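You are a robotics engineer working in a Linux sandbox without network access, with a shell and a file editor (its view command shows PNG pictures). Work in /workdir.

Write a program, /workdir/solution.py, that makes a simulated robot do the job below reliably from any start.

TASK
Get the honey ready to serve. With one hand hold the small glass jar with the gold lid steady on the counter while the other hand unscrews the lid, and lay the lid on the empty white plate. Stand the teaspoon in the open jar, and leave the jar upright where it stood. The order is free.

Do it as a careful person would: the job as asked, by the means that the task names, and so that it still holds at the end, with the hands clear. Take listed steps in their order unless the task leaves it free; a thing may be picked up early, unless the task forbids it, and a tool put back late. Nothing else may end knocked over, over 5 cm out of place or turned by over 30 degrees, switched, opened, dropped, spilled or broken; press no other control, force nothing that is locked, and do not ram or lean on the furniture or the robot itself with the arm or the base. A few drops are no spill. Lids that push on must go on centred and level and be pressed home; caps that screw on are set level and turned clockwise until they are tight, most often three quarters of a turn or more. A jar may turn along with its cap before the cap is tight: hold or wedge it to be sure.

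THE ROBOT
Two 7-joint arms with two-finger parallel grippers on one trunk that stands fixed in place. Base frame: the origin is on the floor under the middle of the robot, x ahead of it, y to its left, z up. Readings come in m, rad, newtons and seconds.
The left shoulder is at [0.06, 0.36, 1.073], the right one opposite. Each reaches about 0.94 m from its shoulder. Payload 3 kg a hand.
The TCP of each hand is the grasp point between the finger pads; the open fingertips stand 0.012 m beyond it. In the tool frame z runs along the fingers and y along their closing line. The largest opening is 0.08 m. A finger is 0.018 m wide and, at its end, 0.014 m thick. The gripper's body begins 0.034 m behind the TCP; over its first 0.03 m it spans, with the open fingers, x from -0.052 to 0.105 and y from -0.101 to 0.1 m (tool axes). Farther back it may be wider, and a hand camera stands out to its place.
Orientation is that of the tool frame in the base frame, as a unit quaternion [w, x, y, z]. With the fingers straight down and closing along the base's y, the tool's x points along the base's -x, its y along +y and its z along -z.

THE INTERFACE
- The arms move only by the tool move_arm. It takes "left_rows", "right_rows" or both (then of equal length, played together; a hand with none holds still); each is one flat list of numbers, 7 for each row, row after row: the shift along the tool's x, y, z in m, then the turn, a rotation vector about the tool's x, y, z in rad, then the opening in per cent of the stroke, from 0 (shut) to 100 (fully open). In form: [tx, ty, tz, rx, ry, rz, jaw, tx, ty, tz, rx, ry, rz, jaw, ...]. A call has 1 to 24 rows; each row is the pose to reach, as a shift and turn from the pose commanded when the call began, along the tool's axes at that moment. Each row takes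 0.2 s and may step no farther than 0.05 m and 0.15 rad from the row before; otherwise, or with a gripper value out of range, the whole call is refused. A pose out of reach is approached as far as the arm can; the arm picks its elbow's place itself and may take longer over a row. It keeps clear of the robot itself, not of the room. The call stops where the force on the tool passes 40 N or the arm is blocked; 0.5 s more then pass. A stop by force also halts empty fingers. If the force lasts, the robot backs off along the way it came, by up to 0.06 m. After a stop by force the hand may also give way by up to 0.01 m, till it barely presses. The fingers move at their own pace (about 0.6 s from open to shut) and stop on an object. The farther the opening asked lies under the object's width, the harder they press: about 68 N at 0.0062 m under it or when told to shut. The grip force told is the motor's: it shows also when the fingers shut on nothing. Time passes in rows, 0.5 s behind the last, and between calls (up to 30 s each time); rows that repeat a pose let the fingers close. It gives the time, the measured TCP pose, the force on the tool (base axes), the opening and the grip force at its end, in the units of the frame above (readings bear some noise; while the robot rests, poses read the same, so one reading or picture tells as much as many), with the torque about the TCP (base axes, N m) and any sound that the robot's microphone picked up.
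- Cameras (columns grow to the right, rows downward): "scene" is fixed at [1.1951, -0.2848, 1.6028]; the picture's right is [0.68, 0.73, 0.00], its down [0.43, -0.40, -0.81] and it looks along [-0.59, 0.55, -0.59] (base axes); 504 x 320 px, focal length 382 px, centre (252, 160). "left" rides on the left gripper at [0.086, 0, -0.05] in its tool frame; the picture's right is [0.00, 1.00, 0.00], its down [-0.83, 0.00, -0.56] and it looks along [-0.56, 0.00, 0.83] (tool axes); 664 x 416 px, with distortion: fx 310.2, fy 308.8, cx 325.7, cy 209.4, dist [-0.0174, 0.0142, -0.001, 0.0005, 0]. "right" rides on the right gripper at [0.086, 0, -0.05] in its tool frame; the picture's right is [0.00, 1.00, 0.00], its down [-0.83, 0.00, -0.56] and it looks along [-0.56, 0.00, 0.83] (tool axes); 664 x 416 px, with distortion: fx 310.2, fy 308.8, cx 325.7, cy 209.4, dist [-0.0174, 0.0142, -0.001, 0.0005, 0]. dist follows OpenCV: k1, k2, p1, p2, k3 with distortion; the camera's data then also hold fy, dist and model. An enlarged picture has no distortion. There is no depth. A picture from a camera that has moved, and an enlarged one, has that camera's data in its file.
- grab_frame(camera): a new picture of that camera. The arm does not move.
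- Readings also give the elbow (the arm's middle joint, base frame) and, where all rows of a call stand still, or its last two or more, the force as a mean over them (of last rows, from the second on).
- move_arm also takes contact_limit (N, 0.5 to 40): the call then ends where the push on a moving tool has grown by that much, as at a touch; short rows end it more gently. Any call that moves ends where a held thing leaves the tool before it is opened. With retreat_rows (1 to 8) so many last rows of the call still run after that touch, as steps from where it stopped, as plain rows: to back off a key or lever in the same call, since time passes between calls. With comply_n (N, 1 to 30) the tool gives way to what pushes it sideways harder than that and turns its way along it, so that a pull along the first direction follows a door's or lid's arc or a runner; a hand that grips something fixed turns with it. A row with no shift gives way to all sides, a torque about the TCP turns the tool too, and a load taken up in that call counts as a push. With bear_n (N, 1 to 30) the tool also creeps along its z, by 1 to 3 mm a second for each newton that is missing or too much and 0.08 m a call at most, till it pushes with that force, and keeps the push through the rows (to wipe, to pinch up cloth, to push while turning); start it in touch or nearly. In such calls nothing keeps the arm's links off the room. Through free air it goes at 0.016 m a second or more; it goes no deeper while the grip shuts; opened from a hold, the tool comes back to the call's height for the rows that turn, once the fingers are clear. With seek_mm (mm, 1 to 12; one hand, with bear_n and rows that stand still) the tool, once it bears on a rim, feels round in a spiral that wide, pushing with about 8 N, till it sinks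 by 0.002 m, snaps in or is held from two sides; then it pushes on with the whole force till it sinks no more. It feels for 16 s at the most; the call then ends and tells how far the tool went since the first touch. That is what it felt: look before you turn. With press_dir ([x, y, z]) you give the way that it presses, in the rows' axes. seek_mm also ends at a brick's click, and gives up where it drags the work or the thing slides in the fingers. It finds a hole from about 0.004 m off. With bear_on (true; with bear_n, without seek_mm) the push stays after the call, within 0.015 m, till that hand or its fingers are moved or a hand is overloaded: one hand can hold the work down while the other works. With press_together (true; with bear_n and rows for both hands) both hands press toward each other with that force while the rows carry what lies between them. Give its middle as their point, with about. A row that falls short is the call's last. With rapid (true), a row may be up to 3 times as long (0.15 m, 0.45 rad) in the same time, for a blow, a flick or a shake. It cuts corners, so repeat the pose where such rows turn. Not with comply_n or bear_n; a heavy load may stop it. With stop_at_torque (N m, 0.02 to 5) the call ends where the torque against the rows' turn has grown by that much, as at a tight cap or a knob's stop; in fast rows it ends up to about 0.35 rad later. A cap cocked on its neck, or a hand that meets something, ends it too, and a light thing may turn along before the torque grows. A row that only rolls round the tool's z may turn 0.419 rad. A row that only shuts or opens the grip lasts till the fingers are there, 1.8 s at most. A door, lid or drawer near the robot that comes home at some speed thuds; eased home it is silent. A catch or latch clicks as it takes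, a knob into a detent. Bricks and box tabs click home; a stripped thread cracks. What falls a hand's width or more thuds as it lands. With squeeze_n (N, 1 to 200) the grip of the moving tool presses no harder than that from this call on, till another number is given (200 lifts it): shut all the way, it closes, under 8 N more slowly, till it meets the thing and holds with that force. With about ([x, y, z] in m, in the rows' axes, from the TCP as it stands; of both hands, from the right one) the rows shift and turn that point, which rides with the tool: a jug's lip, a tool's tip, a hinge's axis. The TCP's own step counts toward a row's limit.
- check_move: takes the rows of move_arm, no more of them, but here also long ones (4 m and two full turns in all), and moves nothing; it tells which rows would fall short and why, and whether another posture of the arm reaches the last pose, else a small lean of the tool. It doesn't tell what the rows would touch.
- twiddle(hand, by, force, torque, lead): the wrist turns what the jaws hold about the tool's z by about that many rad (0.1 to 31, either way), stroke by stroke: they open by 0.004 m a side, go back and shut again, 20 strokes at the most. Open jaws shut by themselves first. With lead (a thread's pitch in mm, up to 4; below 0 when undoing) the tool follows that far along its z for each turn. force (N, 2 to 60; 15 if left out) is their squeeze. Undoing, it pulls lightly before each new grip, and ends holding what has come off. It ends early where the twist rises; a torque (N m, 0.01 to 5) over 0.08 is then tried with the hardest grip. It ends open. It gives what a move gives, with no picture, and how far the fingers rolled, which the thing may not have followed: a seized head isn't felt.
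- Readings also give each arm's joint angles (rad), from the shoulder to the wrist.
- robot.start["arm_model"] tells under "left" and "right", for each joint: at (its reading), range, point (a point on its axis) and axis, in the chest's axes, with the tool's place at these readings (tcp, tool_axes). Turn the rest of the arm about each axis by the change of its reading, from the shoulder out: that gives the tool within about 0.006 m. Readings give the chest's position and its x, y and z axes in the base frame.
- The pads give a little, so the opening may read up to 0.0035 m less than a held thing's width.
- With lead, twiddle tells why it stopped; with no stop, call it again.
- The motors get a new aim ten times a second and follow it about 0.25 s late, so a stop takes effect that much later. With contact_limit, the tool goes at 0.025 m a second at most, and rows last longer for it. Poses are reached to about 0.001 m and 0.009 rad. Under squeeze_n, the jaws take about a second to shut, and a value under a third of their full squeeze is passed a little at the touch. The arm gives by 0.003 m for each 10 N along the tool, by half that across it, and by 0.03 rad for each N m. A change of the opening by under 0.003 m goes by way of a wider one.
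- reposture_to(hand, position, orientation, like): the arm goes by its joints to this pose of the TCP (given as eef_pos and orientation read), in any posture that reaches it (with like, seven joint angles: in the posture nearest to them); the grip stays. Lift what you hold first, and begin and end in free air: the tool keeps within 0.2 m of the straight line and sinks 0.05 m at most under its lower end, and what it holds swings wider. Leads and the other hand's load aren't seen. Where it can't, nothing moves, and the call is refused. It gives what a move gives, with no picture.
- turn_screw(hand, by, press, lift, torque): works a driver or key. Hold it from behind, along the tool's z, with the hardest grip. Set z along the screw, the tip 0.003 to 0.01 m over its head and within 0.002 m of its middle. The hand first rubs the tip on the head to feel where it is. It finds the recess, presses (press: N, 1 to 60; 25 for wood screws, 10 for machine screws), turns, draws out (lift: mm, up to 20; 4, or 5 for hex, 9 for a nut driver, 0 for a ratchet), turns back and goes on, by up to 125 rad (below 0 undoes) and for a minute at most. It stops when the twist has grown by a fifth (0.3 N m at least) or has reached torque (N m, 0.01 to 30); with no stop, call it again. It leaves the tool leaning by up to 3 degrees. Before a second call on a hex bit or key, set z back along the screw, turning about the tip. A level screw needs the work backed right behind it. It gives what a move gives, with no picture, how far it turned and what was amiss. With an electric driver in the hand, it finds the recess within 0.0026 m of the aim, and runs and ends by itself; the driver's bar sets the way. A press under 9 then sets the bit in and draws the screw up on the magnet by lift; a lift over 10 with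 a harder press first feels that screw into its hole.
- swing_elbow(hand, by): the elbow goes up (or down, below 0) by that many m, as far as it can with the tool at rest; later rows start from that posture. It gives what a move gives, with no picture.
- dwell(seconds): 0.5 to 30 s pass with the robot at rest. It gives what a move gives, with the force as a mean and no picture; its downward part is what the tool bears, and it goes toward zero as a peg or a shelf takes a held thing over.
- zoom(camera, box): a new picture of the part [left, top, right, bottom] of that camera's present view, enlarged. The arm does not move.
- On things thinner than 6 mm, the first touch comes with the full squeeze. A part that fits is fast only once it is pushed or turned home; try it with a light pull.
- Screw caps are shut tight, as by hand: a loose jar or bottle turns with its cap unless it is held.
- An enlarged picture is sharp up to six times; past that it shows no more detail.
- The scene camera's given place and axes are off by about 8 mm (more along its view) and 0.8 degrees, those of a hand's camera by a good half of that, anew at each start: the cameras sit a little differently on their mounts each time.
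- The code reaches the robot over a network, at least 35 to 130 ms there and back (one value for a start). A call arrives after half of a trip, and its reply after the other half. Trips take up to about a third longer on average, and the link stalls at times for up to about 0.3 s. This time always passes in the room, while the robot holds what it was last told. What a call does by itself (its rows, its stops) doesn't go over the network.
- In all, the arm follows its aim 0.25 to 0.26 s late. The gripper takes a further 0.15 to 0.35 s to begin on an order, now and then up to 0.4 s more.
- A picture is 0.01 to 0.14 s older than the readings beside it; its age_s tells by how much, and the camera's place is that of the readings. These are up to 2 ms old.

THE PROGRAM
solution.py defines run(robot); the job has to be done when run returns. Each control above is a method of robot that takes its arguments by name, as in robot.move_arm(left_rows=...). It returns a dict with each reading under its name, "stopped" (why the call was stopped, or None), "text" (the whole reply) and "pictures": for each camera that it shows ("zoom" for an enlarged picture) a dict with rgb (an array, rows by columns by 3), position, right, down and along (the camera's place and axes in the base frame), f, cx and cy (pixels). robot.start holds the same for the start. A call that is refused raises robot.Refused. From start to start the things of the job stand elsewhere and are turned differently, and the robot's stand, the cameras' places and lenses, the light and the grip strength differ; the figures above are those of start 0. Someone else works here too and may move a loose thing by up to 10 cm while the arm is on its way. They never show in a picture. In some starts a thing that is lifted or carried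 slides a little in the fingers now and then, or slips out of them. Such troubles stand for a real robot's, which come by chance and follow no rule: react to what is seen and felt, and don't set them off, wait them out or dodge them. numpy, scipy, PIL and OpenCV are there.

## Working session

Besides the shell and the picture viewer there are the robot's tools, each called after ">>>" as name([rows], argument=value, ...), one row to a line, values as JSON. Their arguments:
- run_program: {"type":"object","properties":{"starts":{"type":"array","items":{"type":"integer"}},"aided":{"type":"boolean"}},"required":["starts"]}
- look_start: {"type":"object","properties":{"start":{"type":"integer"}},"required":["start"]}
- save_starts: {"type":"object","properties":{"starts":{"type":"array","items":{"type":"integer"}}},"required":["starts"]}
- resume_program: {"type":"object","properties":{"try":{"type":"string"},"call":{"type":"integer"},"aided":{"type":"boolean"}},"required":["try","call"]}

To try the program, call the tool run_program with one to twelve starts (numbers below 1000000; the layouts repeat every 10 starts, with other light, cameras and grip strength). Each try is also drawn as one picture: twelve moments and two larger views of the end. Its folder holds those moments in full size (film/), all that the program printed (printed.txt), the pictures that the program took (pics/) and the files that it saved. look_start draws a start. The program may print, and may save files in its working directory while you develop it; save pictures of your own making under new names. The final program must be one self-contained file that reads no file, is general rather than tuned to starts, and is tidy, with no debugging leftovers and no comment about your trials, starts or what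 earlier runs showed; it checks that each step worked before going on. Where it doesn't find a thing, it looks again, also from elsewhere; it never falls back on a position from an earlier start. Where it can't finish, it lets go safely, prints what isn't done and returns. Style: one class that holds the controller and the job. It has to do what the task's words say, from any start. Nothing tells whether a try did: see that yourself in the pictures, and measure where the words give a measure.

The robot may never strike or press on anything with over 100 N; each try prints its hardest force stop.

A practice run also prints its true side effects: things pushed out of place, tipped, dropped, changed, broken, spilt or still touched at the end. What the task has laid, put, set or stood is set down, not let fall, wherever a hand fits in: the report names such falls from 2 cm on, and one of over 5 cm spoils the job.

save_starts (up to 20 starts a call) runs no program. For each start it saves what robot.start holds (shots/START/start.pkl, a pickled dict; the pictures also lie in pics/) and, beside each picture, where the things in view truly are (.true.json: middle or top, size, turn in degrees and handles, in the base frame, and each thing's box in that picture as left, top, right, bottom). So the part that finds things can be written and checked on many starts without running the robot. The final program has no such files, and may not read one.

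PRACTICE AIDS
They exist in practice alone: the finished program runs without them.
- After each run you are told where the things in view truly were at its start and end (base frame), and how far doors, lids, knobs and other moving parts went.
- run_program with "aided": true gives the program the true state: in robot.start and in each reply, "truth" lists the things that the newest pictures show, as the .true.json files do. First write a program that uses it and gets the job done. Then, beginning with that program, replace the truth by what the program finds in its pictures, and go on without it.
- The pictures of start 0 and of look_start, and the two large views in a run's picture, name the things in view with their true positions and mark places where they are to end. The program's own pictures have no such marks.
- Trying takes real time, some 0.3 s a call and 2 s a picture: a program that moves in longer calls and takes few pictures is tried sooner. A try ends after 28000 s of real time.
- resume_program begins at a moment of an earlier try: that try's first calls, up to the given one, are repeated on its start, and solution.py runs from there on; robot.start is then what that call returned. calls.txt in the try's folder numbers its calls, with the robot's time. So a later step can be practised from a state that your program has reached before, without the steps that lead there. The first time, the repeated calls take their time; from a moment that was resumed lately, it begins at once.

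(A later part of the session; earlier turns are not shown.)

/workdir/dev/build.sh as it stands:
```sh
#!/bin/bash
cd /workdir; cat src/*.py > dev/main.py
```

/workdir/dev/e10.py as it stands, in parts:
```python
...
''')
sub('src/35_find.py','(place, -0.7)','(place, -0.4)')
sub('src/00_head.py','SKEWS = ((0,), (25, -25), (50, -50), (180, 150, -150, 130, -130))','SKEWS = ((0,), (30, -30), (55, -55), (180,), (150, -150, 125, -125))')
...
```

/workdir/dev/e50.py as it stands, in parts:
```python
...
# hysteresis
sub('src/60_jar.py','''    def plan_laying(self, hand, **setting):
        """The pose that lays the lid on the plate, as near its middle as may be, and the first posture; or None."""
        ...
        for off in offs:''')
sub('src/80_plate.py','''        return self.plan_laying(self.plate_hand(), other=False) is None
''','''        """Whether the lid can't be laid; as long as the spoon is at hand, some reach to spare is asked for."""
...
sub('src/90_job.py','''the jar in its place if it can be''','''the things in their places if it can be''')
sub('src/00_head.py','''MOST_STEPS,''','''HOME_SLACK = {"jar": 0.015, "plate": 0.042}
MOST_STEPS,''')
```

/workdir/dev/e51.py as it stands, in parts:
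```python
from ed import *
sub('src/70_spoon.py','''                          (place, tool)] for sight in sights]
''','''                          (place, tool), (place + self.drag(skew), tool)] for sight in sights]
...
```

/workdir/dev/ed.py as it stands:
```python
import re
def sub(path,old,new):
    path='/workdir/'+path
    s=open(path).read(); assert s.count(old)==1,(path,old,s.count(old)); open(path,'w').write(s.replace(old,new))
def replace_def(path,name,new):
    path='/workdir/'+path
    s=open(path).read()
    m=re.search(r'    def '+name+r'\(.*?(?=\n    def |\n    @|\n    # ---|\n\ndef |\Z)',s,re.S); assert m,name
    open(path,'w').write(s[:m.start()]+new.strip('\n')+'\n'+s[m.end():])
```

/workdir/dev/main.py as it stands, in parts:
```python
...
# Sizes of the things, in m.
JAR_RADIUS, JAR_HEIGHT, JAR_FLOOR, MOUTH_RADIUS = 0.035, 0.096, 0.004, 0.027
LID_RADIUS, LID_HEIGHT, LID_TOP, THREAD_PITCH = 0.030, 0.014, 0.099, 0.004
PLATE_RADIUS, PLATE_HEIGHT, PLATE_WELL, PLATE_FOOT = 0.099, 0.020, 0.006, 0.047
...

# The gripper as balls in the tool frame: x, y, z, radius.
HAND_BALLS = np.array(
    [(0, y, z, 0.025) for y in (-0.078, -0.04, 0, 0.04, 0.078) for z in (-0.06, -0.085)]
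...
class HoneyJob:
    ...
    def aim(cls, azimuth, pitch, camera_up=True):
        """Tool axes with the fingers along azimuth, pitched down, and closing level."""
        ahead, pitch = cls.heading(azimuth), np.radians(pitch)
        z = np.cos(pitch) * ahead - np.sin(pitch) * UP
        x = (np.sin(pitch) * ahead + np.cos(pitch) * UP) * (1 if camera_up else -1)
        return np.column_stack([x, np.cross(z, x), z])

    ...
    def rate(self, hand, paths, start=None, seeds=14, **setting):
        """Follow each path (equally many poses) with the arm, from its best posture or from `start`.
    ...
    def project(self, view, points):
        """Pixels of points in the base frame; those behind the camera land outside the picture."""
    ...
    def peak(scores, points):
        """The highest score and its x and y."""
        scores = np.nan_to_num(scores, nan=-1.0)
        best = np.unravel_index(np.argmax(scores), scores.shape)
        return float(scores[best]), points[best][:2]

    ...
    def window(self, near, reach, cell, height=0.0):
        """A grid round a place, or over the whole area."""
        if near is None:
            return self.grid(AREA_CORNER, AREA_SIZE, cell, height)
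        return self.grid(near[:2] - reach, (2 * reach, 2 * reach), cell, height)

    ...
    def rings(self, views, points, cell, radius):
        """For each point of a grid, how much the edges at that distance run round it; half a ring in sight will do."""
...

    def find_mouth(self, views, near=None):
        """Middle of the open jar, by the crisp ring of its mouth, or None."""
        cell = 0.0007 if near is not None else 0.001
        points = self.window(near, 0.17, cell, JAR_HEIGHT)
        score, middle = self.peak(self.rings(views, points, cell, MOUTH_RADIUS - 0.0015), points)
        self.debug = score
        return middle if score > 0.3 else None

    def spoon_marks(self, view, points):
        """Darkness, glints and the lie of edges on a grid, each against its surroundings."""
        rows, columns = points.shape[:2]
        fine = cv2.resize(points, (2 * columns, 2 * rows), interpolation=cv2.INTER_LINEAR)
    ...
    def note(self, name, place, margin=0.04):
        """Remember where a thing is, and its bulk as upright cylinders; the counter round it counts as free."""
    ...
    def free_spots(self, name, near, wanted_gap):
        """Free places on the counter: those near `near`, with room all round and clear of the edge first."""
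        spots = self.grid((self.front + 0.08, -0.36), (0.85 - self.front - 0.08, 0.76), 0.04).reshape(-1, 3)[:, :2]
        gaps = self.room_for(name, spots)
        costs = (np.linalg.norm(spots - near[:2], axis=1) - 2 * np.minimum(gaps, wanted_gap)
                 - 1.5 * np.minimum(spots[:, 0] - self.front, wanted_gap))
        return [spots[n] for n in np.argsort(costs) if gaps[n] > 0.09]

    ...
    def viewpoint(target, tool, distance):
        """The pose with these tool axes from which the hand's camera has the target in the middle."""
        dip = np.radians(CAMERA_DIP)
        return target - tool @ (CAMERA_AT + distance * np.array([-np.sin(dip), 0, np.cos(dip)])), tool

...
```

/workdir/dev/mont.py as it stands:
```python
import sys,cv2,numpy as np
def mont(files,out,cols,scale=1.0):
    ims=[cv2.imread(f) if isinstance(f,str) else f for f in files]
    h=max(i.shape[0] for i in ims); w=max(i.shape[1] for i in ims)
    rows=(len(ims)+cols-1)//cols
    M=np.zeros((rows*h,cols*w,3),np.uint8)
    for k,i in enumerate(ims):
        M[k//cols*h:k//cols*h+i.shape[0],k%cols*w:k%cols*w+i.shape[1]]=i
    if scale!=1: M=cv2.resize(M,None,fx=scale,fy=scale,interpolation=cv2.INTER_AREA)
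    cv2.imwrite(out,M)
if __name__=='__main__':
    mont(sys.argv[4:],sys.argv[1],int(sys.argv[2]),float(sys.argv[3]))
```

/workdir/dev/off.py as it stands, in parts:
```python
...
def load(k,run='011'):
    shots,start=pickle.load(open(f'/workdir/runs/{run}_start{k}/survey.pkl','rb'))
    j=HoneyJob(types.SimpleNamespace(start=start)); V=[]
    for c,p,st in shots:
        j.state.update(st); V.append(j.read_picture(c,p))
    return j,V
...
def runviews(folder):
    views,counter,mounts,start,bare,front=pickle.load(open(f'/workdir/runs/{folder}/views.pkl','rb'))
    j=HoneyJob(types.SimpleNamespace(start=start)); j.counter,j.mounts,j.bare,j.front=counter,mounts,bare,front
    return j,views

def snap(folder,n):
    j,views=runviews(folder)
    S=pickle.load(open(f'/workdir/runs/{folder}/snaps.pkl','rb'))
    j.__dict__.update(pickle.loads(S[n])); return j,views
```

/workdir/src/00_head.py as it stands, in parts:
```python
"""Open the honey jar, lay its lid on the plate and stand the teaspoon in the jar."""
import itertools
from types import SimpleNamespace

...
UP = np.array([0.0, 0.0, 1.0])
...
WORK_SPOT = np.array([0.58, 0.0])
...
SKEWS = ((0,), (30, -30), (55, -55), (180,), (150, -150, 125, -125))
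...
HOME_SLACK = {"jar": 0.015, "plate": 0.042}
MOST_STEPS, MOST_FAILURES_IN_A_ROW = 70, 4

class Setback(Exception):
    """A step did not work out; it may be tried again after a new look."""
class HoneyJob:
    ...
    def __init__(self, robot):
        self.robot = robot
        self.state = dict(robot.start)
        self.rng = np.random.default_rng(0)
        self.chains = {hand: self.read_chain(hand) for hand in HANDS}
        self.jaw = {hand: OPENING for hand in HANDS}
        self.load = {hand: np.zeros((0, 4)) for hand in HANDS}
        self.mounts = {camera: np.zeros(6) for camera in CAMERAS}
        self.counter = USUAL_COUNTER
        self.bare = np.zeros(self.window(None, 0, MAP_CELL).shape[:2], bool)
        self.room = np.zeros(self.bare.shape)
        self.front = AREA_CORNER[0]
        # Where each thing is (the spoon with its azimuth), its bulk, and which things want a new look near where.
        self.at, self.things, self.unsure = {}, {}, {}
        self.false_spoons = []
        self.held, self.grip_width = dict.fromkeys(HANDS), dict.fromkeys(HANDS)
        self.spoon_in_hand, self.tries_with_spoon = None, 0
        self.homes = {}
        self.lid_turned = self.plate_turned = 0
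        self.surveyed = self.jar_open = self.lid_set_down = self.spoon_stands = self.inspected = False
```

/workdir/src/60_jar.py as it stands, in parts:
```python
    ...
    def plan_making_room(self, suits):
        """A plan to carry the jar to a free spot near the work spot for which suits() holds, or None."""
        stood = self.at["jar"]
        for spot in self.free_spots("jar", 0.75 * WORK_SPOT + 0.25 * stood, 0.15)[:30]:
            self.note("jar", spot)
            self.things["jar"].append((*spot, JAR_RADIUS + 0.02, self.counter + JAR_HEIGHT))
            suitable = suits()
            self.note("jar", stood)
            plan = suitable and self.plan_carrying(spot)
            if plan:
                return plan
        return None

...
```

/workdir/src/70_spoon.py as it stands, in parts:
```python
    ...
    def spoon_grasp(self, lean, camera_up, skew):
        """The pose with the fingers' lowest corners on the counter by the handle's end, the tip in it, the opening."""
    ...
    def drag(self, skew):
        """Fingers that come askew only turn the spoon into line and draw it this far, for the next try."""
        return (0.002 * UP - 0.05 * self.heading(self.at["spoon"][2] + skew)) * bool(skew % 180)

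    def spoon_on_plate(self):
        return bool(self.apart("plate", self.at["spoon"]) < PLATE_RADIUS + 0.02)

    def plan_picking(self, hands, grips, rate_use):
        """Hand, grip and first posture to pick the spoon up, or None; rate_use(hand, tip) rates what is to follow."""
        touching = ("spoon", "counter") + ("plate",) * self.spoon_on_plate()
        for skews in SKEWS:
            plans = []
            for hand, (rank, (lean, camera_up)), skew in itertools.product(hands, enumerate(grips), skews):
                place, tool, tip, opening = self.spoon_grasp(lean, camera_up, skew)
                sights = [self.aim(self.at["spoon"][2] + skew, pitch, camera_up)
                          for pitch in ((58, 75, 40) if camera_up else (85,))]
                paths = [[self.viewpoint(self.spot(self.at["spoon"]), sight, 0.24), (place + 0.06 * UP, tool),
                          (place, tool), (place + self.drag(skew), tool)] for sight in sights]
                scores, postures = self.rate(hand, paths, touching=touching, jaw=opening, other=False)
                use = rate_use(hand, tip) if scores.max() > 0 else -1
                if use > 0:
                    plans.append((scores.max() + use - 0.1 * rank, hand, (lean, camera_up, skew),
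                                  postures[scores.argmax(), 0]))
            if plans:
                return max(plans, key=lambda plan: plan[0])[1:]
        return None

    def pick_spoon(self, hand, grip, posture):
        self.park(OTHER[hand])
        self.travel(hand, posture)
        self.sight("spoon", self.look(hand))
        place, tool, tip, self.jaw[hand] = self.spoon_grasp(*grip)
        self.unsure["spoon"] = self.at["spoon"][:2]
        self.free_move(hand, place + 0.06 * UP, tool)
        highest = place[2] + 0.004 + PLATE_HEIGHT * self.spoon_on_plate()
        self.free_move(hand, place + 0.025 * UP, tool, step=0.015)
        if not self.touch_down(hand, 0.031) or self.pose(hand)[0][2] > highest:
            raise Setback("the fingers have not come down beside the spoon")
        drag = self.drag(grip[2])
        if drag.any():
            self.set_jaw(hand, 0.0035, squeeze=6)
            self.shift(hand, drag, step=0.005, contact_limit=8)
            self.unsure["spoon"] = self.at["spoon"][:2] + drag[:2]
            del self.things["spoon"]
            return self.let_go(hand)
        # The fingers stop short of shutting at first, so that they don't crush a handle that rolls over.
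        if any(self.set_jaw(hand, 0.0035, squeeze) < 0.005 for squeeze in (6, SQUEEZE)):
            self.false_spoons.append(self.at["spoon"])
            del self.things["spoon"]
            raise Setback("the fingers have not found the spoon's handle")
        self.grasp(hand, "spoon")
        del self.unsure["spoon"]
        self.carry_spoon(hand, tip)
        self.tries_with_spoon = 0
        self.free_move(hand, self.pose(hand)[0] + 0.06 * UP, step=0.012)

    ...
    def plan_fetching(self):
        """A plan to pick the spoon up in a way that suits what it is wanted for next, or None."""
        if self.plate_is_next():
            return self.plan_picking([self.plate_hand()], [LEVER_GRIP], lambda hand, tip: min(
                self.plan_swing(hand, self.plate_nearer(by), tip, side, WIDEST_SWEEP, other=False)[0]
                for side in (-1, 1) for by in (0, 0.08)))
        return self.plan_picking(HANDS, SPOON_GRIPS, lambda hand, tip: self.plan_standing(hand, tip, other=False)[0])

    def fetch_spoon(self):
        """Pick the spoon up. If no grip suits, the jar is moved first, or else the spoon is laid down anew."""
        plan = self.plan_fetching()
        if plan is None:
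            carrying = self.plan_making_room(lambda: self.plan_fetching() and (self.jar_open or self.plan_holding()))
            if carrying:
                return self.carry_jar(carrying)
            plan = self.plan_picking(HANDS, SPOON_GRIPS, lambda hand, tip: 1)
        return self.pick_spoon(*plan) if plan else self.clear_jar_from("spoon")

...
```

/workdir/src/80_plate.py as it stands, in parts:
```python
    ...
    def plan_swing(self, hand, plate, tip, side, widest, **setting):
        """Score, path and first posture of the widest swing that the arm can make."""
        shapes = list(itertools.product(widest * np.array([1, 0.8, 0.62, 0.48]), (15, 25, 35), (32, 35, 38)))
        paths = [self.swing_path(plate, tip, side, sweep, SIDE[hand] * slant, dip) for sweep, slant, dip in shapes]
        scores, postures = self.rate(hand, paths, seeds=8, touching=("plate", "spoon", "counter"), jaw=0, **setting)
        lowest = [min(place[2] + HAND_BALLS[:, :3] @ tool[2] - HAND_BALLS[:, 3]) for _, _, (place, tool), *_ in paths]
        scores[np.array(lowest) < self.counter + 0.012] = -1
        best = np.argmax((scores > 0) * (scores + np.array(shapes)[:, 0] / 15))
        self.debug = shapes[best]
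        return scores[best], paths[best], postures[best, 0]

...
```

```bash
cd /workdir/dev; cat > e53.py <<'EOF'
from ed import *
replace_def('src/70_spoon.py','plan_picking','''
    def plan_picking(self, hands, grips, rate_use):
        """Hand, grip and first posture to pick the spoon up, or None; rate_use(hand, tip) rates what is to follow."""
        touching = ("spoon", "counter") + ("plate",) * self.spoon_on_plate()
        use = functools.cache(lambda hand, *grip: rate_use(hand, self.spoon_grasp(*grip)[2]))
        for skews in SKEWS:
            plans = []
            for hand, (rank, (lean, camera_up)), skew in itertools.product(hands, enumerate(grips), skews):
                place, tool, _, opening = self.spoon_grasp(lean, camera_up, skew)
                sights = [self.aim(self.at["spoon"][2] + skew, pitch, camera_up)
                          for pitch in ((58, 75, 40) if camera_up else (85,))]
                paths = [[self.viewpoint(self.spot(self.at["spoon"]), sight, 0.24), (place + 0.06 * UP, tool),
                          (place, tool), (place + self.drag(skew), tool)] for sight in sights]
                scores, postures = self.rate(hand, paths, touching=touching, jaw=opening, other=False)
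                usefulness = use(hand, lean, camera_up, 180 * (abs(skew) > 90)) if scores.max() > 0 else -1
                if usefulness > 0:
                    plans.append((scores.max() + usefulness - 0.1 * rank, hand, (lean, camera_up, skew),
                                  postures[scores.argmax(), 0]))
            if plans:
                return max(plans, key=lambda plan: plan[0])[1:]
        return None
''')
sub('src/00_head.py','import itertools\n','import functools\nimport itertools\n')
sub('src/00_head.py','MOST_STEPS, MOST_FAILURES_IN_A_ROW = 70, 4','MOST_STEPS, MOST_FAILURES_IN_A_ROW, MOST_FETCHES = 100, 4, 10')
sub('src/00_head.py','self.spoon_in_hand, self.tries_with_spoon = None, 0','self.spoon_in_hand, self.tries_with_spoon, self.fetches = None, 0, 0')
sub('src/70_spoon.py','''        plan = self.plan_fetching()
        if plan is None:
''','''        self.fetches += 1
        if self.fetches > MOST_FETCHES:
            raise Setback("the spoon has been fetched again and again to no avail")
        plan = self.plan_fetching()
        if plan is None:
''')
sub('src/80_plate.py','''                self.tries_with_spoon = 0''','''                self.tries_with_spoon = self.fetches = 0''')
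sub('src/80_plate.py','''        shapes = list(itertools.product(widest * np.array([1, 0.8, 0.62, 0.48]), (15, 25, 35), (32, 35, 38)))''','''        shapes = list(itertools.product(widest * np.array([1, 0.8, 0.62, 0.48, 0.33]), (15, 25, 35), (32, 35, 38)))''')
sub('src/60_jar.py','''        for spot in self.free_spots("jar", 0.75 * WORK_SPOT + 0.25 * stood, 0.15)[:30]:''','''        spots = self.free_spots("jar", 0.75 * WORK_SPOT + 0.25 * stood, 0.15)
        for spot in spots[:4] + spots[4:40:6]:''')
EOF
python e53.py; sh build.sh; cat > t51.py <<'EOF'
from off import *
j,V=snap('051_start62',303); j.fetches=0
for x in (1.118,1.16):
    j.note('plate',np.array([x,0.198]))
    t=time.time(); r=j.plan_fetching(); print(x, r and r[:2], round(time.time()-t,1))
t=time.time(); r=j.plan_making_room(lambda: j.plan_fetching()); print(r, round(time.time()-t,1))
EOF
timeout 500 python t51.py; cd ..; cat > solution.py <<'EOF'
import sys; sys.path.insert(0,'/workdir/dev')
from harness import run
EOF
```

```text
1.118 ('left', (44, True, 0)) 2.7
1.16 None 4.5
None 42.4
```

>>> run_program(starts=[41,43,44,45,46,47,48,49,50], aided=true)

```text
start 41: the program ran to its end; ended at 383 s after 188 calls; force stops 0; side effects: none; picture: runs/052_start41/film.png
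truly, at the start (base frame, m): honey jar middle [0.809, 0.253, 0.973], turned 37.0 degrees; side plate middle [0.624, 0.606, 0.935], turned 6.0 degrees; teaspoon middle [0.568, -0.114, 0.932], turned -130.0 degrees; honey jar top [0.809, 0.253, 0.929], turned 37.0 degrees; lid middle [0.809, 0.253, 1.017], turned 37.0 degrees
truly, at the end (base frame, m): honey jar middle [0.81, 0.249, 0.973], turned 39.0 degrees; side plate middle [0.624, 0.606, 0.935], turned 5.0 degrees; lid middle [0.623, 0.605, 0.938], turned 116.0 degrees
The honey is ready to serve.
calls 188 cpu 90 TRUE lid-plate 0.001 h 0.013 tilt 0 | spoon-jar 0.014 h 0.071 | jar tilt 0

start 43: the program ran to its end; ended at 275 s after 146 calls; force stops 0; side effects: none; picture: runs/052_start43/film.png
truly, at the start (base frame, m): honey jar middle [0.602, 0.001, 0.973], turned 156.0 degrees; side plate middle [0.8, 0.338, 0.935], turned 130.0 degrees; teaspoon middle [0.671, -0.314, 0.932], turned -96.0 degrees; honey jar top [0.602, 0.001, 0.929], turned 156.0 degrees; lid middle [0.602, 0.001, 1.017], turned 156.0 degrees
truly, at the end (base frame, m): honey jar middle [0.603, 0.001, 0.973], turned 156.0 degrees; side plate middle [0.8, 0.338, 0.935], turned 130.0 degrees; teaspoon middle [0.596, 0.013, 0.997], turned -56.0 degrees; honey jar top [0.603, 0.001, 0.929], turned 156.0 degrees
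The honey is ready to serve.
calls 146 cpu 82 TRUE lid-plate 0.002 h 0.013 tilt 0 | spoon-jar 0.014 h 0.072 | jar tilt 0

start 44: the program ran to its end; ended at 276 s after 150 calls; force stops 0; side effects: none; picture: runs/052_start44/film.png
truly, at the start (base frame, m): honey jar middle [0.575, -0.026, 0.973], turned 122.0 degrees; side plate middle [0.888, 0.338, 0.935], turned -109.0 degrees; teaspoon middle [0.869, -0.034, 0.932], turned 19.0 degrees; honey jar top [0.575, -0.026, 0.929], turned 122.0 degrees; lid middle [0.575, -0.026, 1.017], turned 122.0 degrees
truly, at the end (base frame, m): honey jar middle [0.576, -0.026, 0.973], turned 122.0 degrees; side plate middle [0.888, 0.338, 0.935], turned -109.0 degrees; teaspoon middle [0.567, -0.015, 0.996], turned -44.0 degrees; honey jar top [0.576, -0.026, 0.929], turned 122.0 degrees
The honey is ready to serve.
calls 150 cpu 78 TRUE lid-plate 0.002 h 0.013 tilt 0 | spoon-jar 0.014 h 0.071 | jar tilt 0

start 45: the program ran to its end; ended at 272 s after 143 calls; force stops 0; side effects: none; picture: runs/052_start45/film.png
truly, at the start (base frame, m): honey jar middle [0.611, 0.183, 0.973], turned 85.0 degrees; side plate middle [0.754, 0.49, 0.935], turned -42.0 degrees; teaspoon middle [0.589, -0.058, 0.932], turned -157.0 degrees; honey jar top [0.611, 0.183, 0.929], turned 85.0 degrees; lid middle [0.611, 0.183, 1.017], turned 85.0 degrees
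truly, at the end (base frame, m): honey jar middle [0.611, 0.184, 0.973], turned 85.0 degrees; side plate middle [0.754, 0.49, 0.935], turned -42.0 degrees; teaspoon middle [0.603, 0.172, 0.997], turned 57.0 degrees
truly, parts that move: middle unit top drawer slides from 0 (shut) to 480 (open) mm: 0 at the start, 0 to 0 on the way, 0 at the end
The honey is ready to serve.
calls 143 cpu 80 TRUE lid-plate 0.004 h 0.013 tilt 0 | spoon-jar 0.014 h 0.072 | jar tilt 0

start 46: the program ran to its end; ended at 284 s after 148 calls; force stops 0; side effects: none; picture: runs/052_start46/film.png
truly, at the start (base frame, m): honey jar middle [0.57, -0.165, 0.973], turned -2.0 degrees; side plate middle [0.635, 0.213, 0.935], turned -86.0 degrees; teaspoon middle [0.76, -0.077, 0.932], turned 127.0 degrees; lid middle [0.57, -0.165, 1.017], turned -2.0 degrees
truly, at the end (base frame, m): honey jar middle [0.571, -0.166, 0.973], turned -2.0 degrees; side plate middle [0.635, 0.213, 0.935], turned -86.0 degrees; teaspoon middle [0.561, -0.156, 0.997], turned -40.0 degrees; honey jar top [0.571, -0.166, 0.929], turned -2.0 degrees; lid middle [0.636, 0.213, 0.938], turned -102.0 degrees
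The honey is ready to serve.
calls 148 cpu 77 TRUE lid-plate 0.001 h 0.013 tilt 0 | spoon-jar 0.014 h 0.072 | jar tilt 0

start 47: the program ran to its end; ended at 266 s after 144 calls; force stops 0; side effects: none; picture: runs/052_start47/film.png
truly, at the start (base frame, m): honey jar middle [0.615, 0.0, 0.973], turned 155.0 degrees; side plate middle [0.786, 0.384, 0.935], turned -151.0 degrees; teaspoon middle [0.801, -0.024, 0.932], turned -19.0 degrees; honey jar top [0.615, 0.0, 0.929], turned 155.0 degrees; lid middle [0.615, 0.0, 1.017], turned 155.0 degrees
truly, at the end (base frame, m): honey jar middle [0.616, 0.001, 0.973], turned 155.0 degrees; side plate middle [0.786, 0.384, 0.935], turned -151.0 degrees; teaspoon middle [0.609, -0.011, 0.996], turned 54.0 degrees; honey jar top [0.616, 0.001, 0.929], turned 155.0 degrees
truly, parts that move: middle unit top drawer slides from 0 (shut) to 480 (open) mm: 0 at the start, 0 to 0 on the way, 0 at the end
The honey is ready to serve.
calls 144 cpu 79 TRUE lid-plate 0.003 h 0.013 tilt 0 | spoon-jar 0.014 h 0.071 | jar tilt 0

start 48: the program ran to its end; ended at 363 s after 189 calls; force stops 0; side effects: none; picture: runs/052_start48/film.png
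truly, at the start (base frame, m): honey jar middle [0.732, 0.244, 0.973], turned -15.0 degrees; side plate middle [0.479, 0.44, 0.935], turned 63.0 degrees; teaspoon middle [0.472, -0.275, 0.932], turned 116.0 degrees; honey jar top [0.732, 0.244, 0.929], turned -15.0 degrees; lid middle [0.732, 0.244, 1.017], turned -15.0 degrees
truly, at the end (base frame, m): honey jar middle [0.732, 0.244, 0.973], turned -15.0 degrees; side plate middle [0.479, 0.44, 0.935], turned 63.0 degrees; teaspoon middle [0.732, 0.229, 0.997], turned 90.0 degrees; honey jar top [0.732, 0.244, 0.929], turned -15.0 degrees; lid middle [0.48, 0.441, 0.938], turned -121.0 degrees
Setback: the spoon has slipped out of the right hand
Setback: the spoon has slipped out of the right hand
The honey is ready to serve.
calls 189 cpu 100 TRUE lid-plate 0.001 h 0.013 tilt 0 | spoon-jar 0.015 h 0.072 | jar tilt 0

start 49: the program ran to its end; ended at 420 s after 213 calls; force stops 0; side effects: none; picture: runs/052_start49/film.png
truly, at the start (base frame, m): honey jar middle [0.925, 0.08, 0.973], turned 115.0 degrees; side plate middle [0.871, 0.436, 0.935], turned 157.0 degrees; teaspoon middle [0.723, 0.094, 0.932], turned -73.0 degrees; honey jar top [0.925, 0.08, 0.929], turned 115.0 degrees
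truly, at the end (base frame, m): honey jar middle [0.924, 0.078, 0.973], turned 115.0 degrees; side plate middle [0.871, 0.436, 0.935], turned 157.0 degrees; teaspoon middle [0.92, 0.063, 0.997], turned 93.0 degrees; honey jar top [0.924, 0.078, 0.929], turned 115.0 degrees
truly, parts that move: middle unit top drawer slides from 0 (shut) to 480 (open) mm: 0 at the start, 0 to 0 on the way, 0 at the end
Setback: the jar is not where it was
The honey is ready to serve.
calls 213 cpu 89 TRUE lid-plate 0.002 h 0.013 tilt 0 | spoon-jar 0.016 h 0.072 | jar tilt 0

start 50: the program ran to its end; ended at 281 s after 149 calls; force stops 0; side effects: none; picture: runs/052_start50/film.png
truly, at the start (base frame, m): honey jar middle [0.588, 0.189, 0.973], turned 48.0 degrees; side plate middle [0.951, 0.407, 0.935], turned -27.0 degrees; teaspoon middle [0.651, 0.026, 0.932], turned 31.0 degrees; honey jar top [0.588, 0.189, 0.929], turned 48.0 degrees; lid middle [0.588, 0.189, 1.017], turned 48.0 degrees
truly, at the end (base frame, m): honey jar middle [0.589, 0.189, 0.973], turned 48.0 degrees; side plate middle [0.951, 0.407, 0.935], turned -27.0 degrees; teaspoon middle [0.581, 0.178, 0.996], turned 63.0 degrees; honey jar top [0.589, 0.189, 0.929], turned 48.0 degrees
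truly, parts that move: middle unit top drawer slides from 0 (shut) to 480 (open) mm: 0 at the start, 0 to 0 on the way, 0 at the end
The honey is ready to serve.
calls 148 cpu 81 TRUE lid-plate 0.001 h 0.013 tilt 0 | spoon-jar 0.014 h 0.071 | jar tilt 0
```

```bash
cd /workdir; grep -B14 -A3 "SETBACK take_jar" runs/052_start49/log.txt | cut -c1-220; echo; grep "==\|SETBACK\|TRUTH teas\|held_tip" runs/052_start48/log.txt | cut -c1-160 | sed -n 12,80p
```

```text
[98 190s] == pick_spoon ['right', (25, True, 0)] 
[106 212s]    TRUTH teaspoon [ 0.472 -0.275  0.932] 115.0 4
[109 217s]    TRUTH teaspoon [ 0.471 -0.275  0.992] 115.0 4
[109 217s] == stand_spoon [] 
[110 219s]    TRUTH teaspoon [ 0.478 -0.226  1.002] 129.0 7
[111 220s]    TRUTH teaspoon [ 0.491 -0.235  0.932] 133.0 13
[111 220s] SETBACK stand_spoon the spoon has slipped out of the right hand
[111 220s] == recover [] 
[115 227s] == locate [] ['spoon']
[118 230s] == fetch_spoon [] 
[118 230s] == pick_spoon ['right', (25, True, 0)] 
[128 255s]    TRUTH teaspoon [ 0.492 -0.234  0.993] 135.0 13
[128 255s] == stand_spoon [] 
[129 258s]    TRUTH teaspoon [ 0.546 -0.077  1.008] 156.0 28
[130 259s]    TRUTH teaspoon [0.613 0.047 0.933] -166.0 175
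[130 259s] SETBACK stand_spoon the spoon has slipped out of the right hand
[130 259s] == recover [] 
[134 266s] == locate [] ['spoon']
[140 276s] == fetch_spoon [] 
[140 276s] == pick_spoon ['left', (25, True, 0)] 
[151 307s]    TRUTH teaspoon [0.611 0.048 0.993] -165.0 176
[151 307s] == stand_spoon [] 
[152 309s]    TRUTH teaspoon [0.717 0.18  1.117] 169.0 151
[153 312s]    TRUTH teaspoon [0.753 0.342 1.168] 115.0 123
[154 313s]    TRUTH teaspoon [0.733 0.333 1.112] 85.0 94
[154 313s] == post_watcher ['right', np.int64(-90)] 
[157 320s] == aim_spoon ['left', np.int64(-90)] 
[160 323s]    TRUTH teaspoon [0.729 0.243 1.113] 82.0 94
[162 324s]     held_tip expected (59.7, 0.1149) found (59.0, 0.115) true centre (56.1, 0.0464) y 0.0001 score 0.83
[163 325s]    TRUTH teaspoon [0.731 0.244 1.106] 89.0 95
[164 330s]    TRUTH teaspoon [0.732 0.244 1.021] 90.0 95
[165 334s]    TRUTH teaspoon [0.732 0.243 0.999] 90.0 95
[166 335s]    TRUTH teaspoon [0.732 0.229 0.997] 90.0 107
[169 340s] == locate [] ['spoon']
[169 340s] == found_at_jar ['spoon'] 
[178 352s] == inspect [] 
[178 352s] == locate [] ['jar', 'plate', 'lid']
[181 355s] == locate [] ['plate', 'lid']
[184 356s] == locate [] ['lid']
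[188 360s] == wind_up [] 
[188 360s] == recover [] 
```

```bash
cd /workdir; grep -B14 -A8 "SETBACK" runs/052_start49/log.txt | cut -c1-220
```

```text
[139 287s]    TRUTH teaspoon [0.723 0.095 0.992] -74.0 5
[139 287s] == stand_spoon [] 
[140 289s] reposture_to left {} p [0.7682 0.1151 1.0639] F [1.3, -0.2, -0.1] T [0.0, -0.02, -0.04] w 0.0071 clr [0.202 0.104] 
[140 289s]    TRUTH teaspoon [0.763 0.074 1.052] -101.0 28
[141 292s] reposture_to left {} p [0.7646 0.0424 1.1146] F [-0.4, -0.2, 0.2] T [0.0, -0.03, -0.03] w 0.0071 clr [0.194 0.095] 
[141 292s]    TRUTH teaspoon [0.734 0.032 1.085] -171.0 57
[142 294s] reposture_to left {} p [ 0.7016 -0.0309  1.1578] F [1.3, 0.4, -0.7] T [0.03, 0.0, 0.0] w 0.0071 clr [0.188 0.051] 
[142 294s]    TRUTH teaspoon [ 0.7   -0.033  1.114] 84.0 83
[142 294s] == post_watcher ['right', np.int64(-105)] 
[143 297s] reposture_to right {} p [ 0.4981 -0.2156  1.2969] F [0.0, 0.6, -0.4] T [0.02, 0.0, 0.02] w 0.08 clr [0.232 0.256] 
[144 299s] reposture_to right {} p [ 0.5371 -0.153   1.3069] F [-0.3, 0.9, 0.6] T [-0.03, 0.02, 0.01] w 0.08 clr [0.23  0.199] 
[145 301s] reposture_to right {} p [ 0.518  -0.1765  1.1898] F [0.4, -0.2, 0.1] T [0.02, 0.01, -0.01] w 0.08 clr [0.225 0.183] 
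[145 301s] == aim_spoon ['left', np.int64(-105)] 
[147 302s]     find_mouth 1 -> [ 0.6633 -0.124 ] score 0.4 err mm [-15.7  -6. ]
[147 302s] SETBACK aim_spoon the jar is not where it was
[147 302s] SETBACK stand_spoon the jar is not where it was
[147 302s] == recover [] 
[148 303s] move_arm left {} p [ 0.7021 -0.0313  1.1577] F [0.5, 1.3, 0.3] T [0.01, 0.01, -0.02] w 0.0071 clr [0.188 0.061] 
[148 303s] == stand_spoon [] 
[149 305s] reposture_to right {} p [ 0.5447 -0.1603  1.303 ] F [0.2, 0.3, 0.0] T [-0.03, 0.01, 0.0] w 0.08 clr [0.228 0.199] 
[150 307s] reposture_to right {} p [ 0.5079 -0.2226  1.2922] F [-1.0, -0.3, -0.5] T [0.0, 0.01, -0.02] w 0.08 clr [0.232 0.255] 
[151 309s] reposture_to right {} p [ 0.4195 -0.4195  1.2645] F [0.4, 0.1, -0.2] T [-0.03, 0.03, -0.01] w 0.08 clr [0.233 0.283] 
[152 310s] reposture_to left {} p [ 0.7488 -0.0051  1.1197] F [0.0, 0.5, 0.6] T [-0.02, 0.0, 0.02] w 0.0071 clr [0.187 0.09 ] 
[152 310s]    TRUTH teaspoon [0.757 0.009 1.079] 67.0 59
```

```bash
cd /workdir; grep -h -B0 "find_mouth" runs/05[2-9]*/log.txt runs/049*/log.txt | awk '{$1="";$2="";print}' | cut -c1-120 | sed 's/.*score//' | sort -n | head -30; cd dev; cat > t52.py <<'EOF'
from off import *
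j,V=runviews('052_start49')
for n,tag,v,T,held,op,st in V:
    if n in (147,):
        j.jar_open=True
        p=j.project(v,T['honey jar'][0]+[0,0,0.048]); print(n,tag,v.position,p,T['honey jar'])
        im=v.rgb.copy()
        x,y=p.astype(int); crop=im[max(y-90,0):y+110,max(x-130,0):x+130]
        cv2.imwrite('/workdir/pics/t52.png',cv2.resize(crop[...,::-1],None,fx=4,fy=4,interpolation=cv2.INTER_CUBIC))
EOF
python t52.py
```

```text
 
 
 
 
 
 
 
 
 
 
 
 
 
 
 
 
 
 
 
 
 
 
 
 
 
 
 
 
 
 
147 aim_spoon [ 0.493  -0.1855  1.2851] [325.9835 230.165 ] (array([ 0.679, -0.118,  0.973]), 115.0, 0)
```

View /workdir/pics/t52.png

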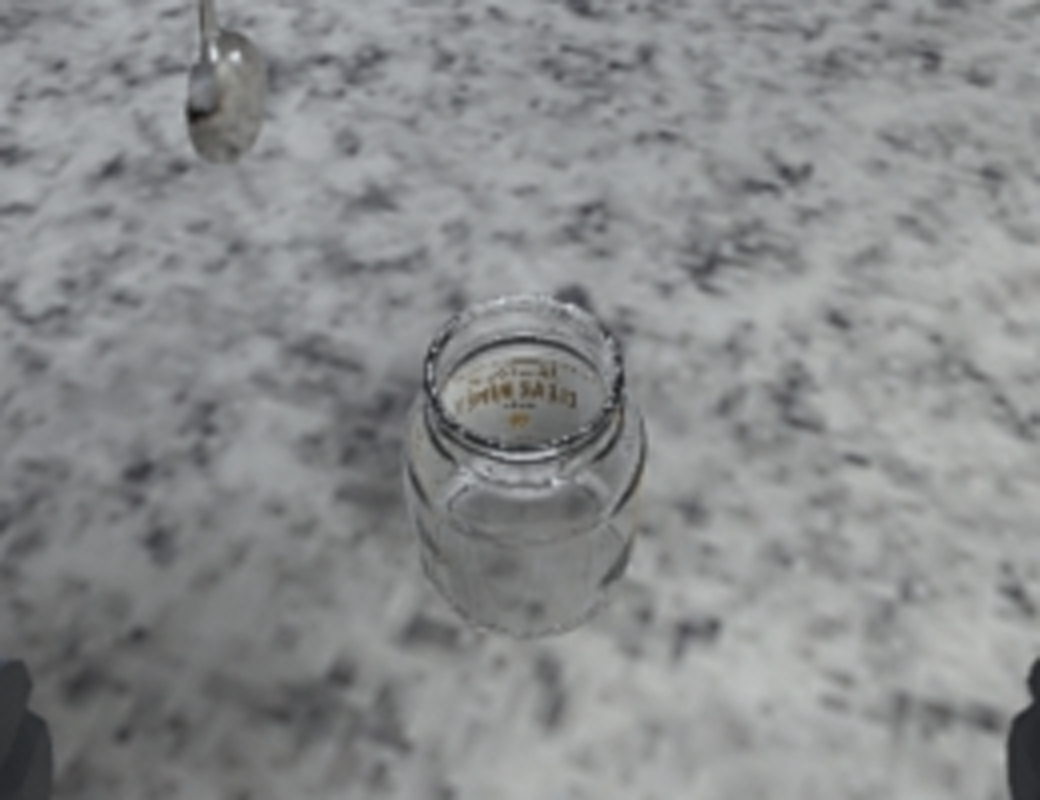

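```bash
cd /workdir/dev; cat > t53.py <<'EOF'
from off import *
import glob,os
cases=[]
for f in sorted(glob.glob('/workdir/runs/04[49]_*')+glob.glob('/workdir/runs/052_*')):
    if not os.path.exists(f+'/views.pkl'): continue
    j,V=runviews(os.path.basename(f))
    for n,tag,v,T,held,op,st in V:
        if op and 'honey jar' in T and v.camera!='scene' and v.lens.any() and tag in('aim_spoon','found_at_jar','take_jar','locate'):
            p=T['honey jar'][0].copy(); px=j.project(v,p+[0,0,0.048])
            if 'jar' not in held.values() and (px>100).all() and (px<v.size-100).all() and np.linalg.norm(p-v.position)<0.42:
                d=v.position-p-[0,0,0.048]
                cases.append((os.path.basename(f),n,tag,v,p,j.counter,j.mounts,np.degrees(np.arcsin(d[2]/np.linalg.norm(d))),T.get('teaspoon')[0]))
pickle.dump(cases,open('/tmp/mouth.pkl','wb')); print(len(cases))
import collections; print(collections.Counter(c[2] for c in cases))
# ring score at the true axis as a function of height and radius
j,_=runviews('052_start49')
H=np.arange(0.0,0.104,0.003); R=np.arange(0.022,0.038,0.0015)
acc=np.zeros((len(H),len(R))); k=0
for f,n,tag,v,p,c,m,el,sp in cases:
    if tag!='aim_spoon': continue
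    j.counter,j.mounts=c,m; k+=1
    for a,h in enumerate(H):
        pts=j.window(p,0.045,0.0007,h)
        for b,r in enumerate(R):
            s=j.rings([v],pts,0.0007,r); mid=s.shape[0]//2
            acc[a,b]+=s[mid-2:mid+3,mid-2:mid+3].max()
    if k>=14: break
print('     ',R)
for a,h in enumerate(H): print('%.3f'%h,(100*acc[a]/k).round().astype(int))
EOF
timeout 550 python t53.py
```

```text
107
Counter({'locate': 42, 'aim_spoon': 37, 'found_at_jar': 18, 'take_jar': 10})
      [0.022  0.0235 0.025  0.0265 0.028  0.0295 0.031  0.0325 0.034  0.0355 0.037 ]
0.000 [ 2  3  6 10 14 17 20 19 16 12  8]
0.003 [ 2  4  7 10 13 16 19 18 17 14 10]
0.006 [ 4  6  9 11 12 14 15 17 17 14 10]
0.009 [ 7  9 10 11 11 11 12 15 16 13 10]
0.012 [ 8  9 10 11 10 10 10 11 12 11  9]
0.015 [ 7  9 10 10 10  9  8  9  9  9  8]
0.018 [7 8 9 9 9 8 7 7 8 8 8]
0.021 [8 7 7 8 7 7 5 6 7 8 7]
0.024 [7 6 6 5 5 5 5 6 8 8 7]
0.027 [6 6 5 3 2 3 4 6 8 9 8]
0.030 [6 5 3 1 1 2 4 6 9 9 8]
0.033 [5 4 3 1 2 4 5 6 9 9 8]
0.036 [4 3 3 3 3 4 6 7 8 9 9]
0.039 [ 2  3  4  4  6  5  6  7  9 10  9]
0.042 [ 1  3  5  6  7  7  7  8 10 10  8]
0.045 [ 1  3  5  7  8  9 10 10  9  9  8]
0.048 [ 1  2  4  6  9 11 11 11 10 10  9]
0.051 [ 1  1  2  6  9 10 12 14 15 13 11]
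0.054 [ 0  0  2  4  6  9 13 17 20 19 15]
0.057 [ 1  0  2  4  6  9 15 21 24 22 18]
0.060 [ 2  1  2  4  7 12 18 23 26 24 20]
0.063 [ 3  3  5  7 10 15 21 27 30 27 22]
0.066 [ 7  8 11 12 14 18 25 32 31 27 21]
0.069 [10 14 17 21 24 24 27 30 29 24 19]
0.072 [17 23 30 33 30 26 24 26 24 20 16]
0.075 [30 34 37 36 31 25 20 17 17 17 15]
0.078 [38 39 38 36 30 24 16 13 13 14 14]
0.081 [40 38 35 32 31 27 20 14 11 12 12]
0.084 [37 33 32 33 33 31 24 17 12  9  9]
0.087 [32 32 35 38 36 31 25 18 12  8  6]
0.090 [35 39 41 42 39 31 23 17 12  8  5]
0.093 [36 44 48 46 40 30 21 15 10  8  6]
0.096 [32 44 51 47 38 26 19 15 11  9  6]
0.099 [23 36 46 42 32 25 20 16 13 11  7]
0.102 [17 23 29 31 28 23 19 18 16 13 10]
```

```bash
cd /workdir/dev; cat > t54.py <<'EOF'
from off import *
cases=pickle.load(open('/tmp/mouth.pkl','rb'))
j,_=runviews('052_start49')
RINGS=[(0.096,0.0255),(0.095,0.025),(0.077,0.024),(0.065,0.033),(0.001,0.032)]
W={'old':[1,0,0,0,0],'top':[0,1,0,0,0],'2':[0,1,1,0,0],'3':[0,1,1,1,0],'4':[0,1,1,1,1],'4w':[0,2,1,1,1],'3w':[0,2,1,1,0]}
res={k:[] for k in W}
for f,n,tag,v,p,c,m,el,sp in cases:
    j.counter,j.mounts=c,m
    S=[]
    for h,r in RINGS:
        pts=j.window(p,0.15,0.0007,h); S.append(j.rings([v],pts,0.0007,r))
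    d=np.linalg.norm(pts[...,:2]-p[:2],axis=2)
    for k,w in W.items():
        s=sum(a*b for a,b in zip(w,S))/sum(w)
        sc,mid=j.peak(s,pts)
        res[k].append((s[d<0.005].max(),s[(d>0.008)&(d<0.04)].max(),s[d>0.04].max(),np.linalg.norm(mid-p[:2])*1000,el))
for k,r in res.items():
    r=np.array(r)
    print(k,'true min/5%%/med %.2f %.2f %.2f'%(r[:,0].min(),np.percentile(r[:,0],5),np.median(r[:,0])),'near margin min %.2f 5%% %.2f'%((r[:,0]-r[:,1]).min(),np.percentile(r[:,0]-r[:,1],5)),'far rival max %.2f'%r[:,2].max(),'err med %.1f 95%% %.1f max %.1f'%(np.median(r[:,3]),np.percentile(r[:,3],95),r[:,3].max()))
r=np.array(res['4w']); 
for i in np.argsort(r[:,0])[:6]: print(cases[i][:3],r[i].round(2))
EOF
timeout 550 python t54.py
```

```text
old true min/5%/med 0.37 0.41 0.70 near margin min -0.01 5% 0.06 far rival max 0.44 err med 0.9 95% 2.9 max 16.6
top true min/5%/med 0.37 0.41 0.69 near margin min -0.06 5% 0.03 far rival max 0.46 err med 0.9 95% 3.5 max 16.0
2 true min/5%/med 0.34 0.38 0.64 near margin min 0.11 5% 0.14 far rival max 0.42 err med 0.9 95% 2.1 max 3.4
3 true min/5%/med 0.29 0.31 0.61 near margin min 0.06 5% 0.12 far rival max 0.35 err med 0.9 95% 1.8 max 2.5
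4 true min/5%/med 0.26 0.27 0.60 near margin min 0.09 5% 0.11 far rival max 0.25 err med 0.9 95% 1.8 max 2.5
4w true min/5%/med 0.28 0.31 0.62 near margin min 0.10 5% 0.13 far rival max 0.27 err med 0.9 95% 1.8 max 2.6
3w true min/5%/med 0.32 0.35 0.62 near margin min 0.10 5% 0.14 far rival max 0.36 err med 0.9 95% 1.7 max 2.4
('052_start45', 114, 'aim_spoon') [ 0.28  0.15  0.1   0.28 39.38]
('044_start35', 115, 'aim_spoon') [ 0.29  0.15  0.11  0.28 39.45]
('052_start45', 117, 'aim_spoon') [ 0.29  0.15  0.11  0.54 39.37]
('044_start35', 118, 'aim_spoon') [ 0.3   0.16  0.12  0.28 39.45]
('044_start40', 117, 'aim_spoon') [ 0.31  0.19  0.11  1.84 39.6 ]
('044_start40', 120, 'aim_spoon') [ 0.31  0.19  0.12  1.84 39.62]
```

```bash
cd /workdir/dev; cat > e54.py <<'EOF'
from ed import *
replace_def('src/35_find.py','find_mouth','''
    def find_mouth(self, views, near=None):
        """Middle of the open jar, by the rings of its mouth, neck, shoulder and foot, or None."""
        cell = 0.0007 if near is not None else 0.001
        scores = sum(share * self.rings(views, self.window(near, 0.17, cell, height), cell, radius)
                     for height, radius, share in JAR_RINGS)
        score, middle = self.peak(scores, self.window(near, 0.17, cell))
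        self.debug = score
        self.maps = scores
        return middle if score > 0.21 else None
''')
sub('src/00_head.py','JAR_RADIUS, JAR_HEIGHT, JAR_FLOOR, MOUTH_RADIUS = 0.035, 0.096, 0.004, 0.027\n','''JAR_RADIUS, JAR_HEIGHT, JAR_FLOOR = 0.035, 0.096, 0.004
''')
sub('src/00_head.py','''
# The gripper as balls''','''# The rings that the jar's glass shows: height, radius and how much each counts.
JAR_RINGS = ((0.095, 0.025, 0.4), (0.077, 0.024, 0.2), (0.065, 0.033, 0.2), (0.001, 0.032, 0.2))

# The gripper as balls''')
EOF
python e54.py; sh build.sh; grep -n MOUTH_RADIUS main.py; cat > t55.py <<'EOF'
from off import *
cases=pickle.load(open('/tmp/mouth.pkl','rb'))
j,_=runviews('052_start49')
out=[]
for f,n,tag,v,p,c,m,el,sp in cases:
    j.counter,j.mounts=c,m
    r=j.find_mouth([v],p); pts=j.window(p,0.17,0.0007); d=np.linalg.norm(pts[...,:2]-p[:2],axis=2)
    out.append((j.debug,j.maps[d>0.08].max(),np.linalg.norm(r-p[:2])*1000))
out=np.array(out); print(np.percentile(out,[0,5,50,95,100],axis=0))
for i in np.argsort(-out[:,1])[:5]: print(cases[i][:3],out[i])
# whole area from the survey's views with the lid on (only rivals and the lower rings)
for f in ('052_start41','052_start46','052_start50'):
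    j,V=runviews(f); vs=[v for n,tag,v,*_ in V if tag in('tour','survey')]
    t=time.time(); r=j.find_mouth(vs); T=V[-1][3]; T0=V[8][3]
    pts=j.window(None,0,0.001); d=np.linalg.norm(pts[...,:2]-T0['honey jar'][0][:2],axis=2)
    print(f,len(vs),r,j.debug,j.maps[d>0.08].max(),pts[np.unravel_index(np.argmax(j.maps*(d>0.08)),d.shape)],round(time.time()-t,1))
EOF
timeout 550 python t55.py
```

```text
[[0.279  0.07   0.1414]
 [0.3127 0.0781 0.1414]
 [0.625  0.1412 0.8062]
 [0.6892 0.2079 1.941 ]
 [0.731  0.2419 2.5554]]
('049_start52', 431, 'locate') [0.625  0.2419 1.    ]
('049_start52', 434, 'locate') [0.6145 0.2406 1.    ]
('052_start43', 131, 'found_at_jar') [0.6356 0.2226 0.6083]
('049_start52', 349, 'locate') [0.6487 0.2185 1.3038]
('052_start49', 176, 'found_at_jar') [0.6301 0.2149 1.5264]
052_start41 13 [0.809 0.251] 0.28450214862823486 0.15590489 [ 0.42   -0.06    0.9242] 36.2
052_start46 13 [ 0.57  -0.166] 0.28852006793022156 0.16355509 [ 0.811  -0.544   0.9246] 39.5
052_start50 13 [0.587 0.188] 0.29183632135391235 0.1539868 [1.347  0.086  0.9237] 38.5
```

```bash
cd /workdir/dev; cat > e55.py <<'EOF'
from ed import *
sub('src/35_find.py','''        score, middle = self.peak(scores, self.window(near, 0.17, cell))
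        self.debug = score
        self.maps = scores
        return middle if score > 0.21 else None
''','''        points = self.window(near, 0.17, cell)
        score, middle = self.peak(scores, points)
        rival = scores[np.linalg.norm(points[..., :2] - middle, axis=2) > 0.08].max()
        self.debug = score, rival
        return middle if score > max(0.15, 1.6 * rival) else None
''')
EOF
python e55.py; sh build.sh; cd ..; grep -h "SETBACK" runs/0[2-5]*/log.txt | grep -i "slip" | awk '{print $4,$6}' | sort | uniq -c; grep -h "SETBACK" runs/0[2-5]*/log.txt | grep -vi "slip" | cut -d' ' -f4-12 | sort | uniq -c | sort -rn | head -40
```

```text
      3 fetch_lever spoon
      8 fetch_spoon spoon
     16 pick_spoon spoon
     11 put_away spoon
     17 stand_spoon spoon
     14 swing_plate spoon
     20 move_jar there is no better spot for the jar
     20 fetch_lever there is no better spot for the jar
     12 fetch_spoon the spoon is out of reach
     11 swing_plate the plate is not to be seen where
      9 stand_spoon the spoon is not to be seen in
      9 locate the plate is not to be seen
      9 aim_spoon the spoon is not to be seen in
      8 locate the spoon is not to be seen
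      6 pick_spoon the fingers have not found the spoon's handle
      5 carry_jar the left hand was stopped: stopped in row
      4 swing_plate the spoon is not to be seen in
      4 fetch_spoon the left hand was stopped: stopped in row
      4 fetch_rake the plate is out of reach
      3 stand_spoon the spoon keeps turning in the fingers
      3 aim_spoon the spoon keeps turning in the fingers
      2 pick_spoon the spoon is not where it was
      2 pick_spoon the spoon is not to be seen where
      2 pick_spoon the right hand has not got the spoon
      2 fetch_spoon the spoon is not where it was
      2 fetch_spoon the spoon is not to be seen where
      1 tour the right arm was stopped on its way:
      1 take_jar the left hand was stopped: stopped in row
      1 swing_plate the plate is not where it was
      1 stand_spoon the right hand was stopped: stopped in row
      1 stand_spoon the right hand has not got the spoon
      1 stand_spoon the jar is not where it was
      1 push_plate_back the plate is not where it was
      1 pick_spoon the left hand has not got the spoon
      1 move_jar the right hand was stopped: stopped in row
      1 move_jar the left hand was stopped: stopped in row
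      1 locate the right arm was stopped on its way:
      1 fetch_spoon the right hand has not got the spoon
      1 fetch_lever the left hand was stopped: stopped in row
      1 carry_jar the right hand was stopped: stopped in row
      1 aim_spoon the jar is not where it was
```

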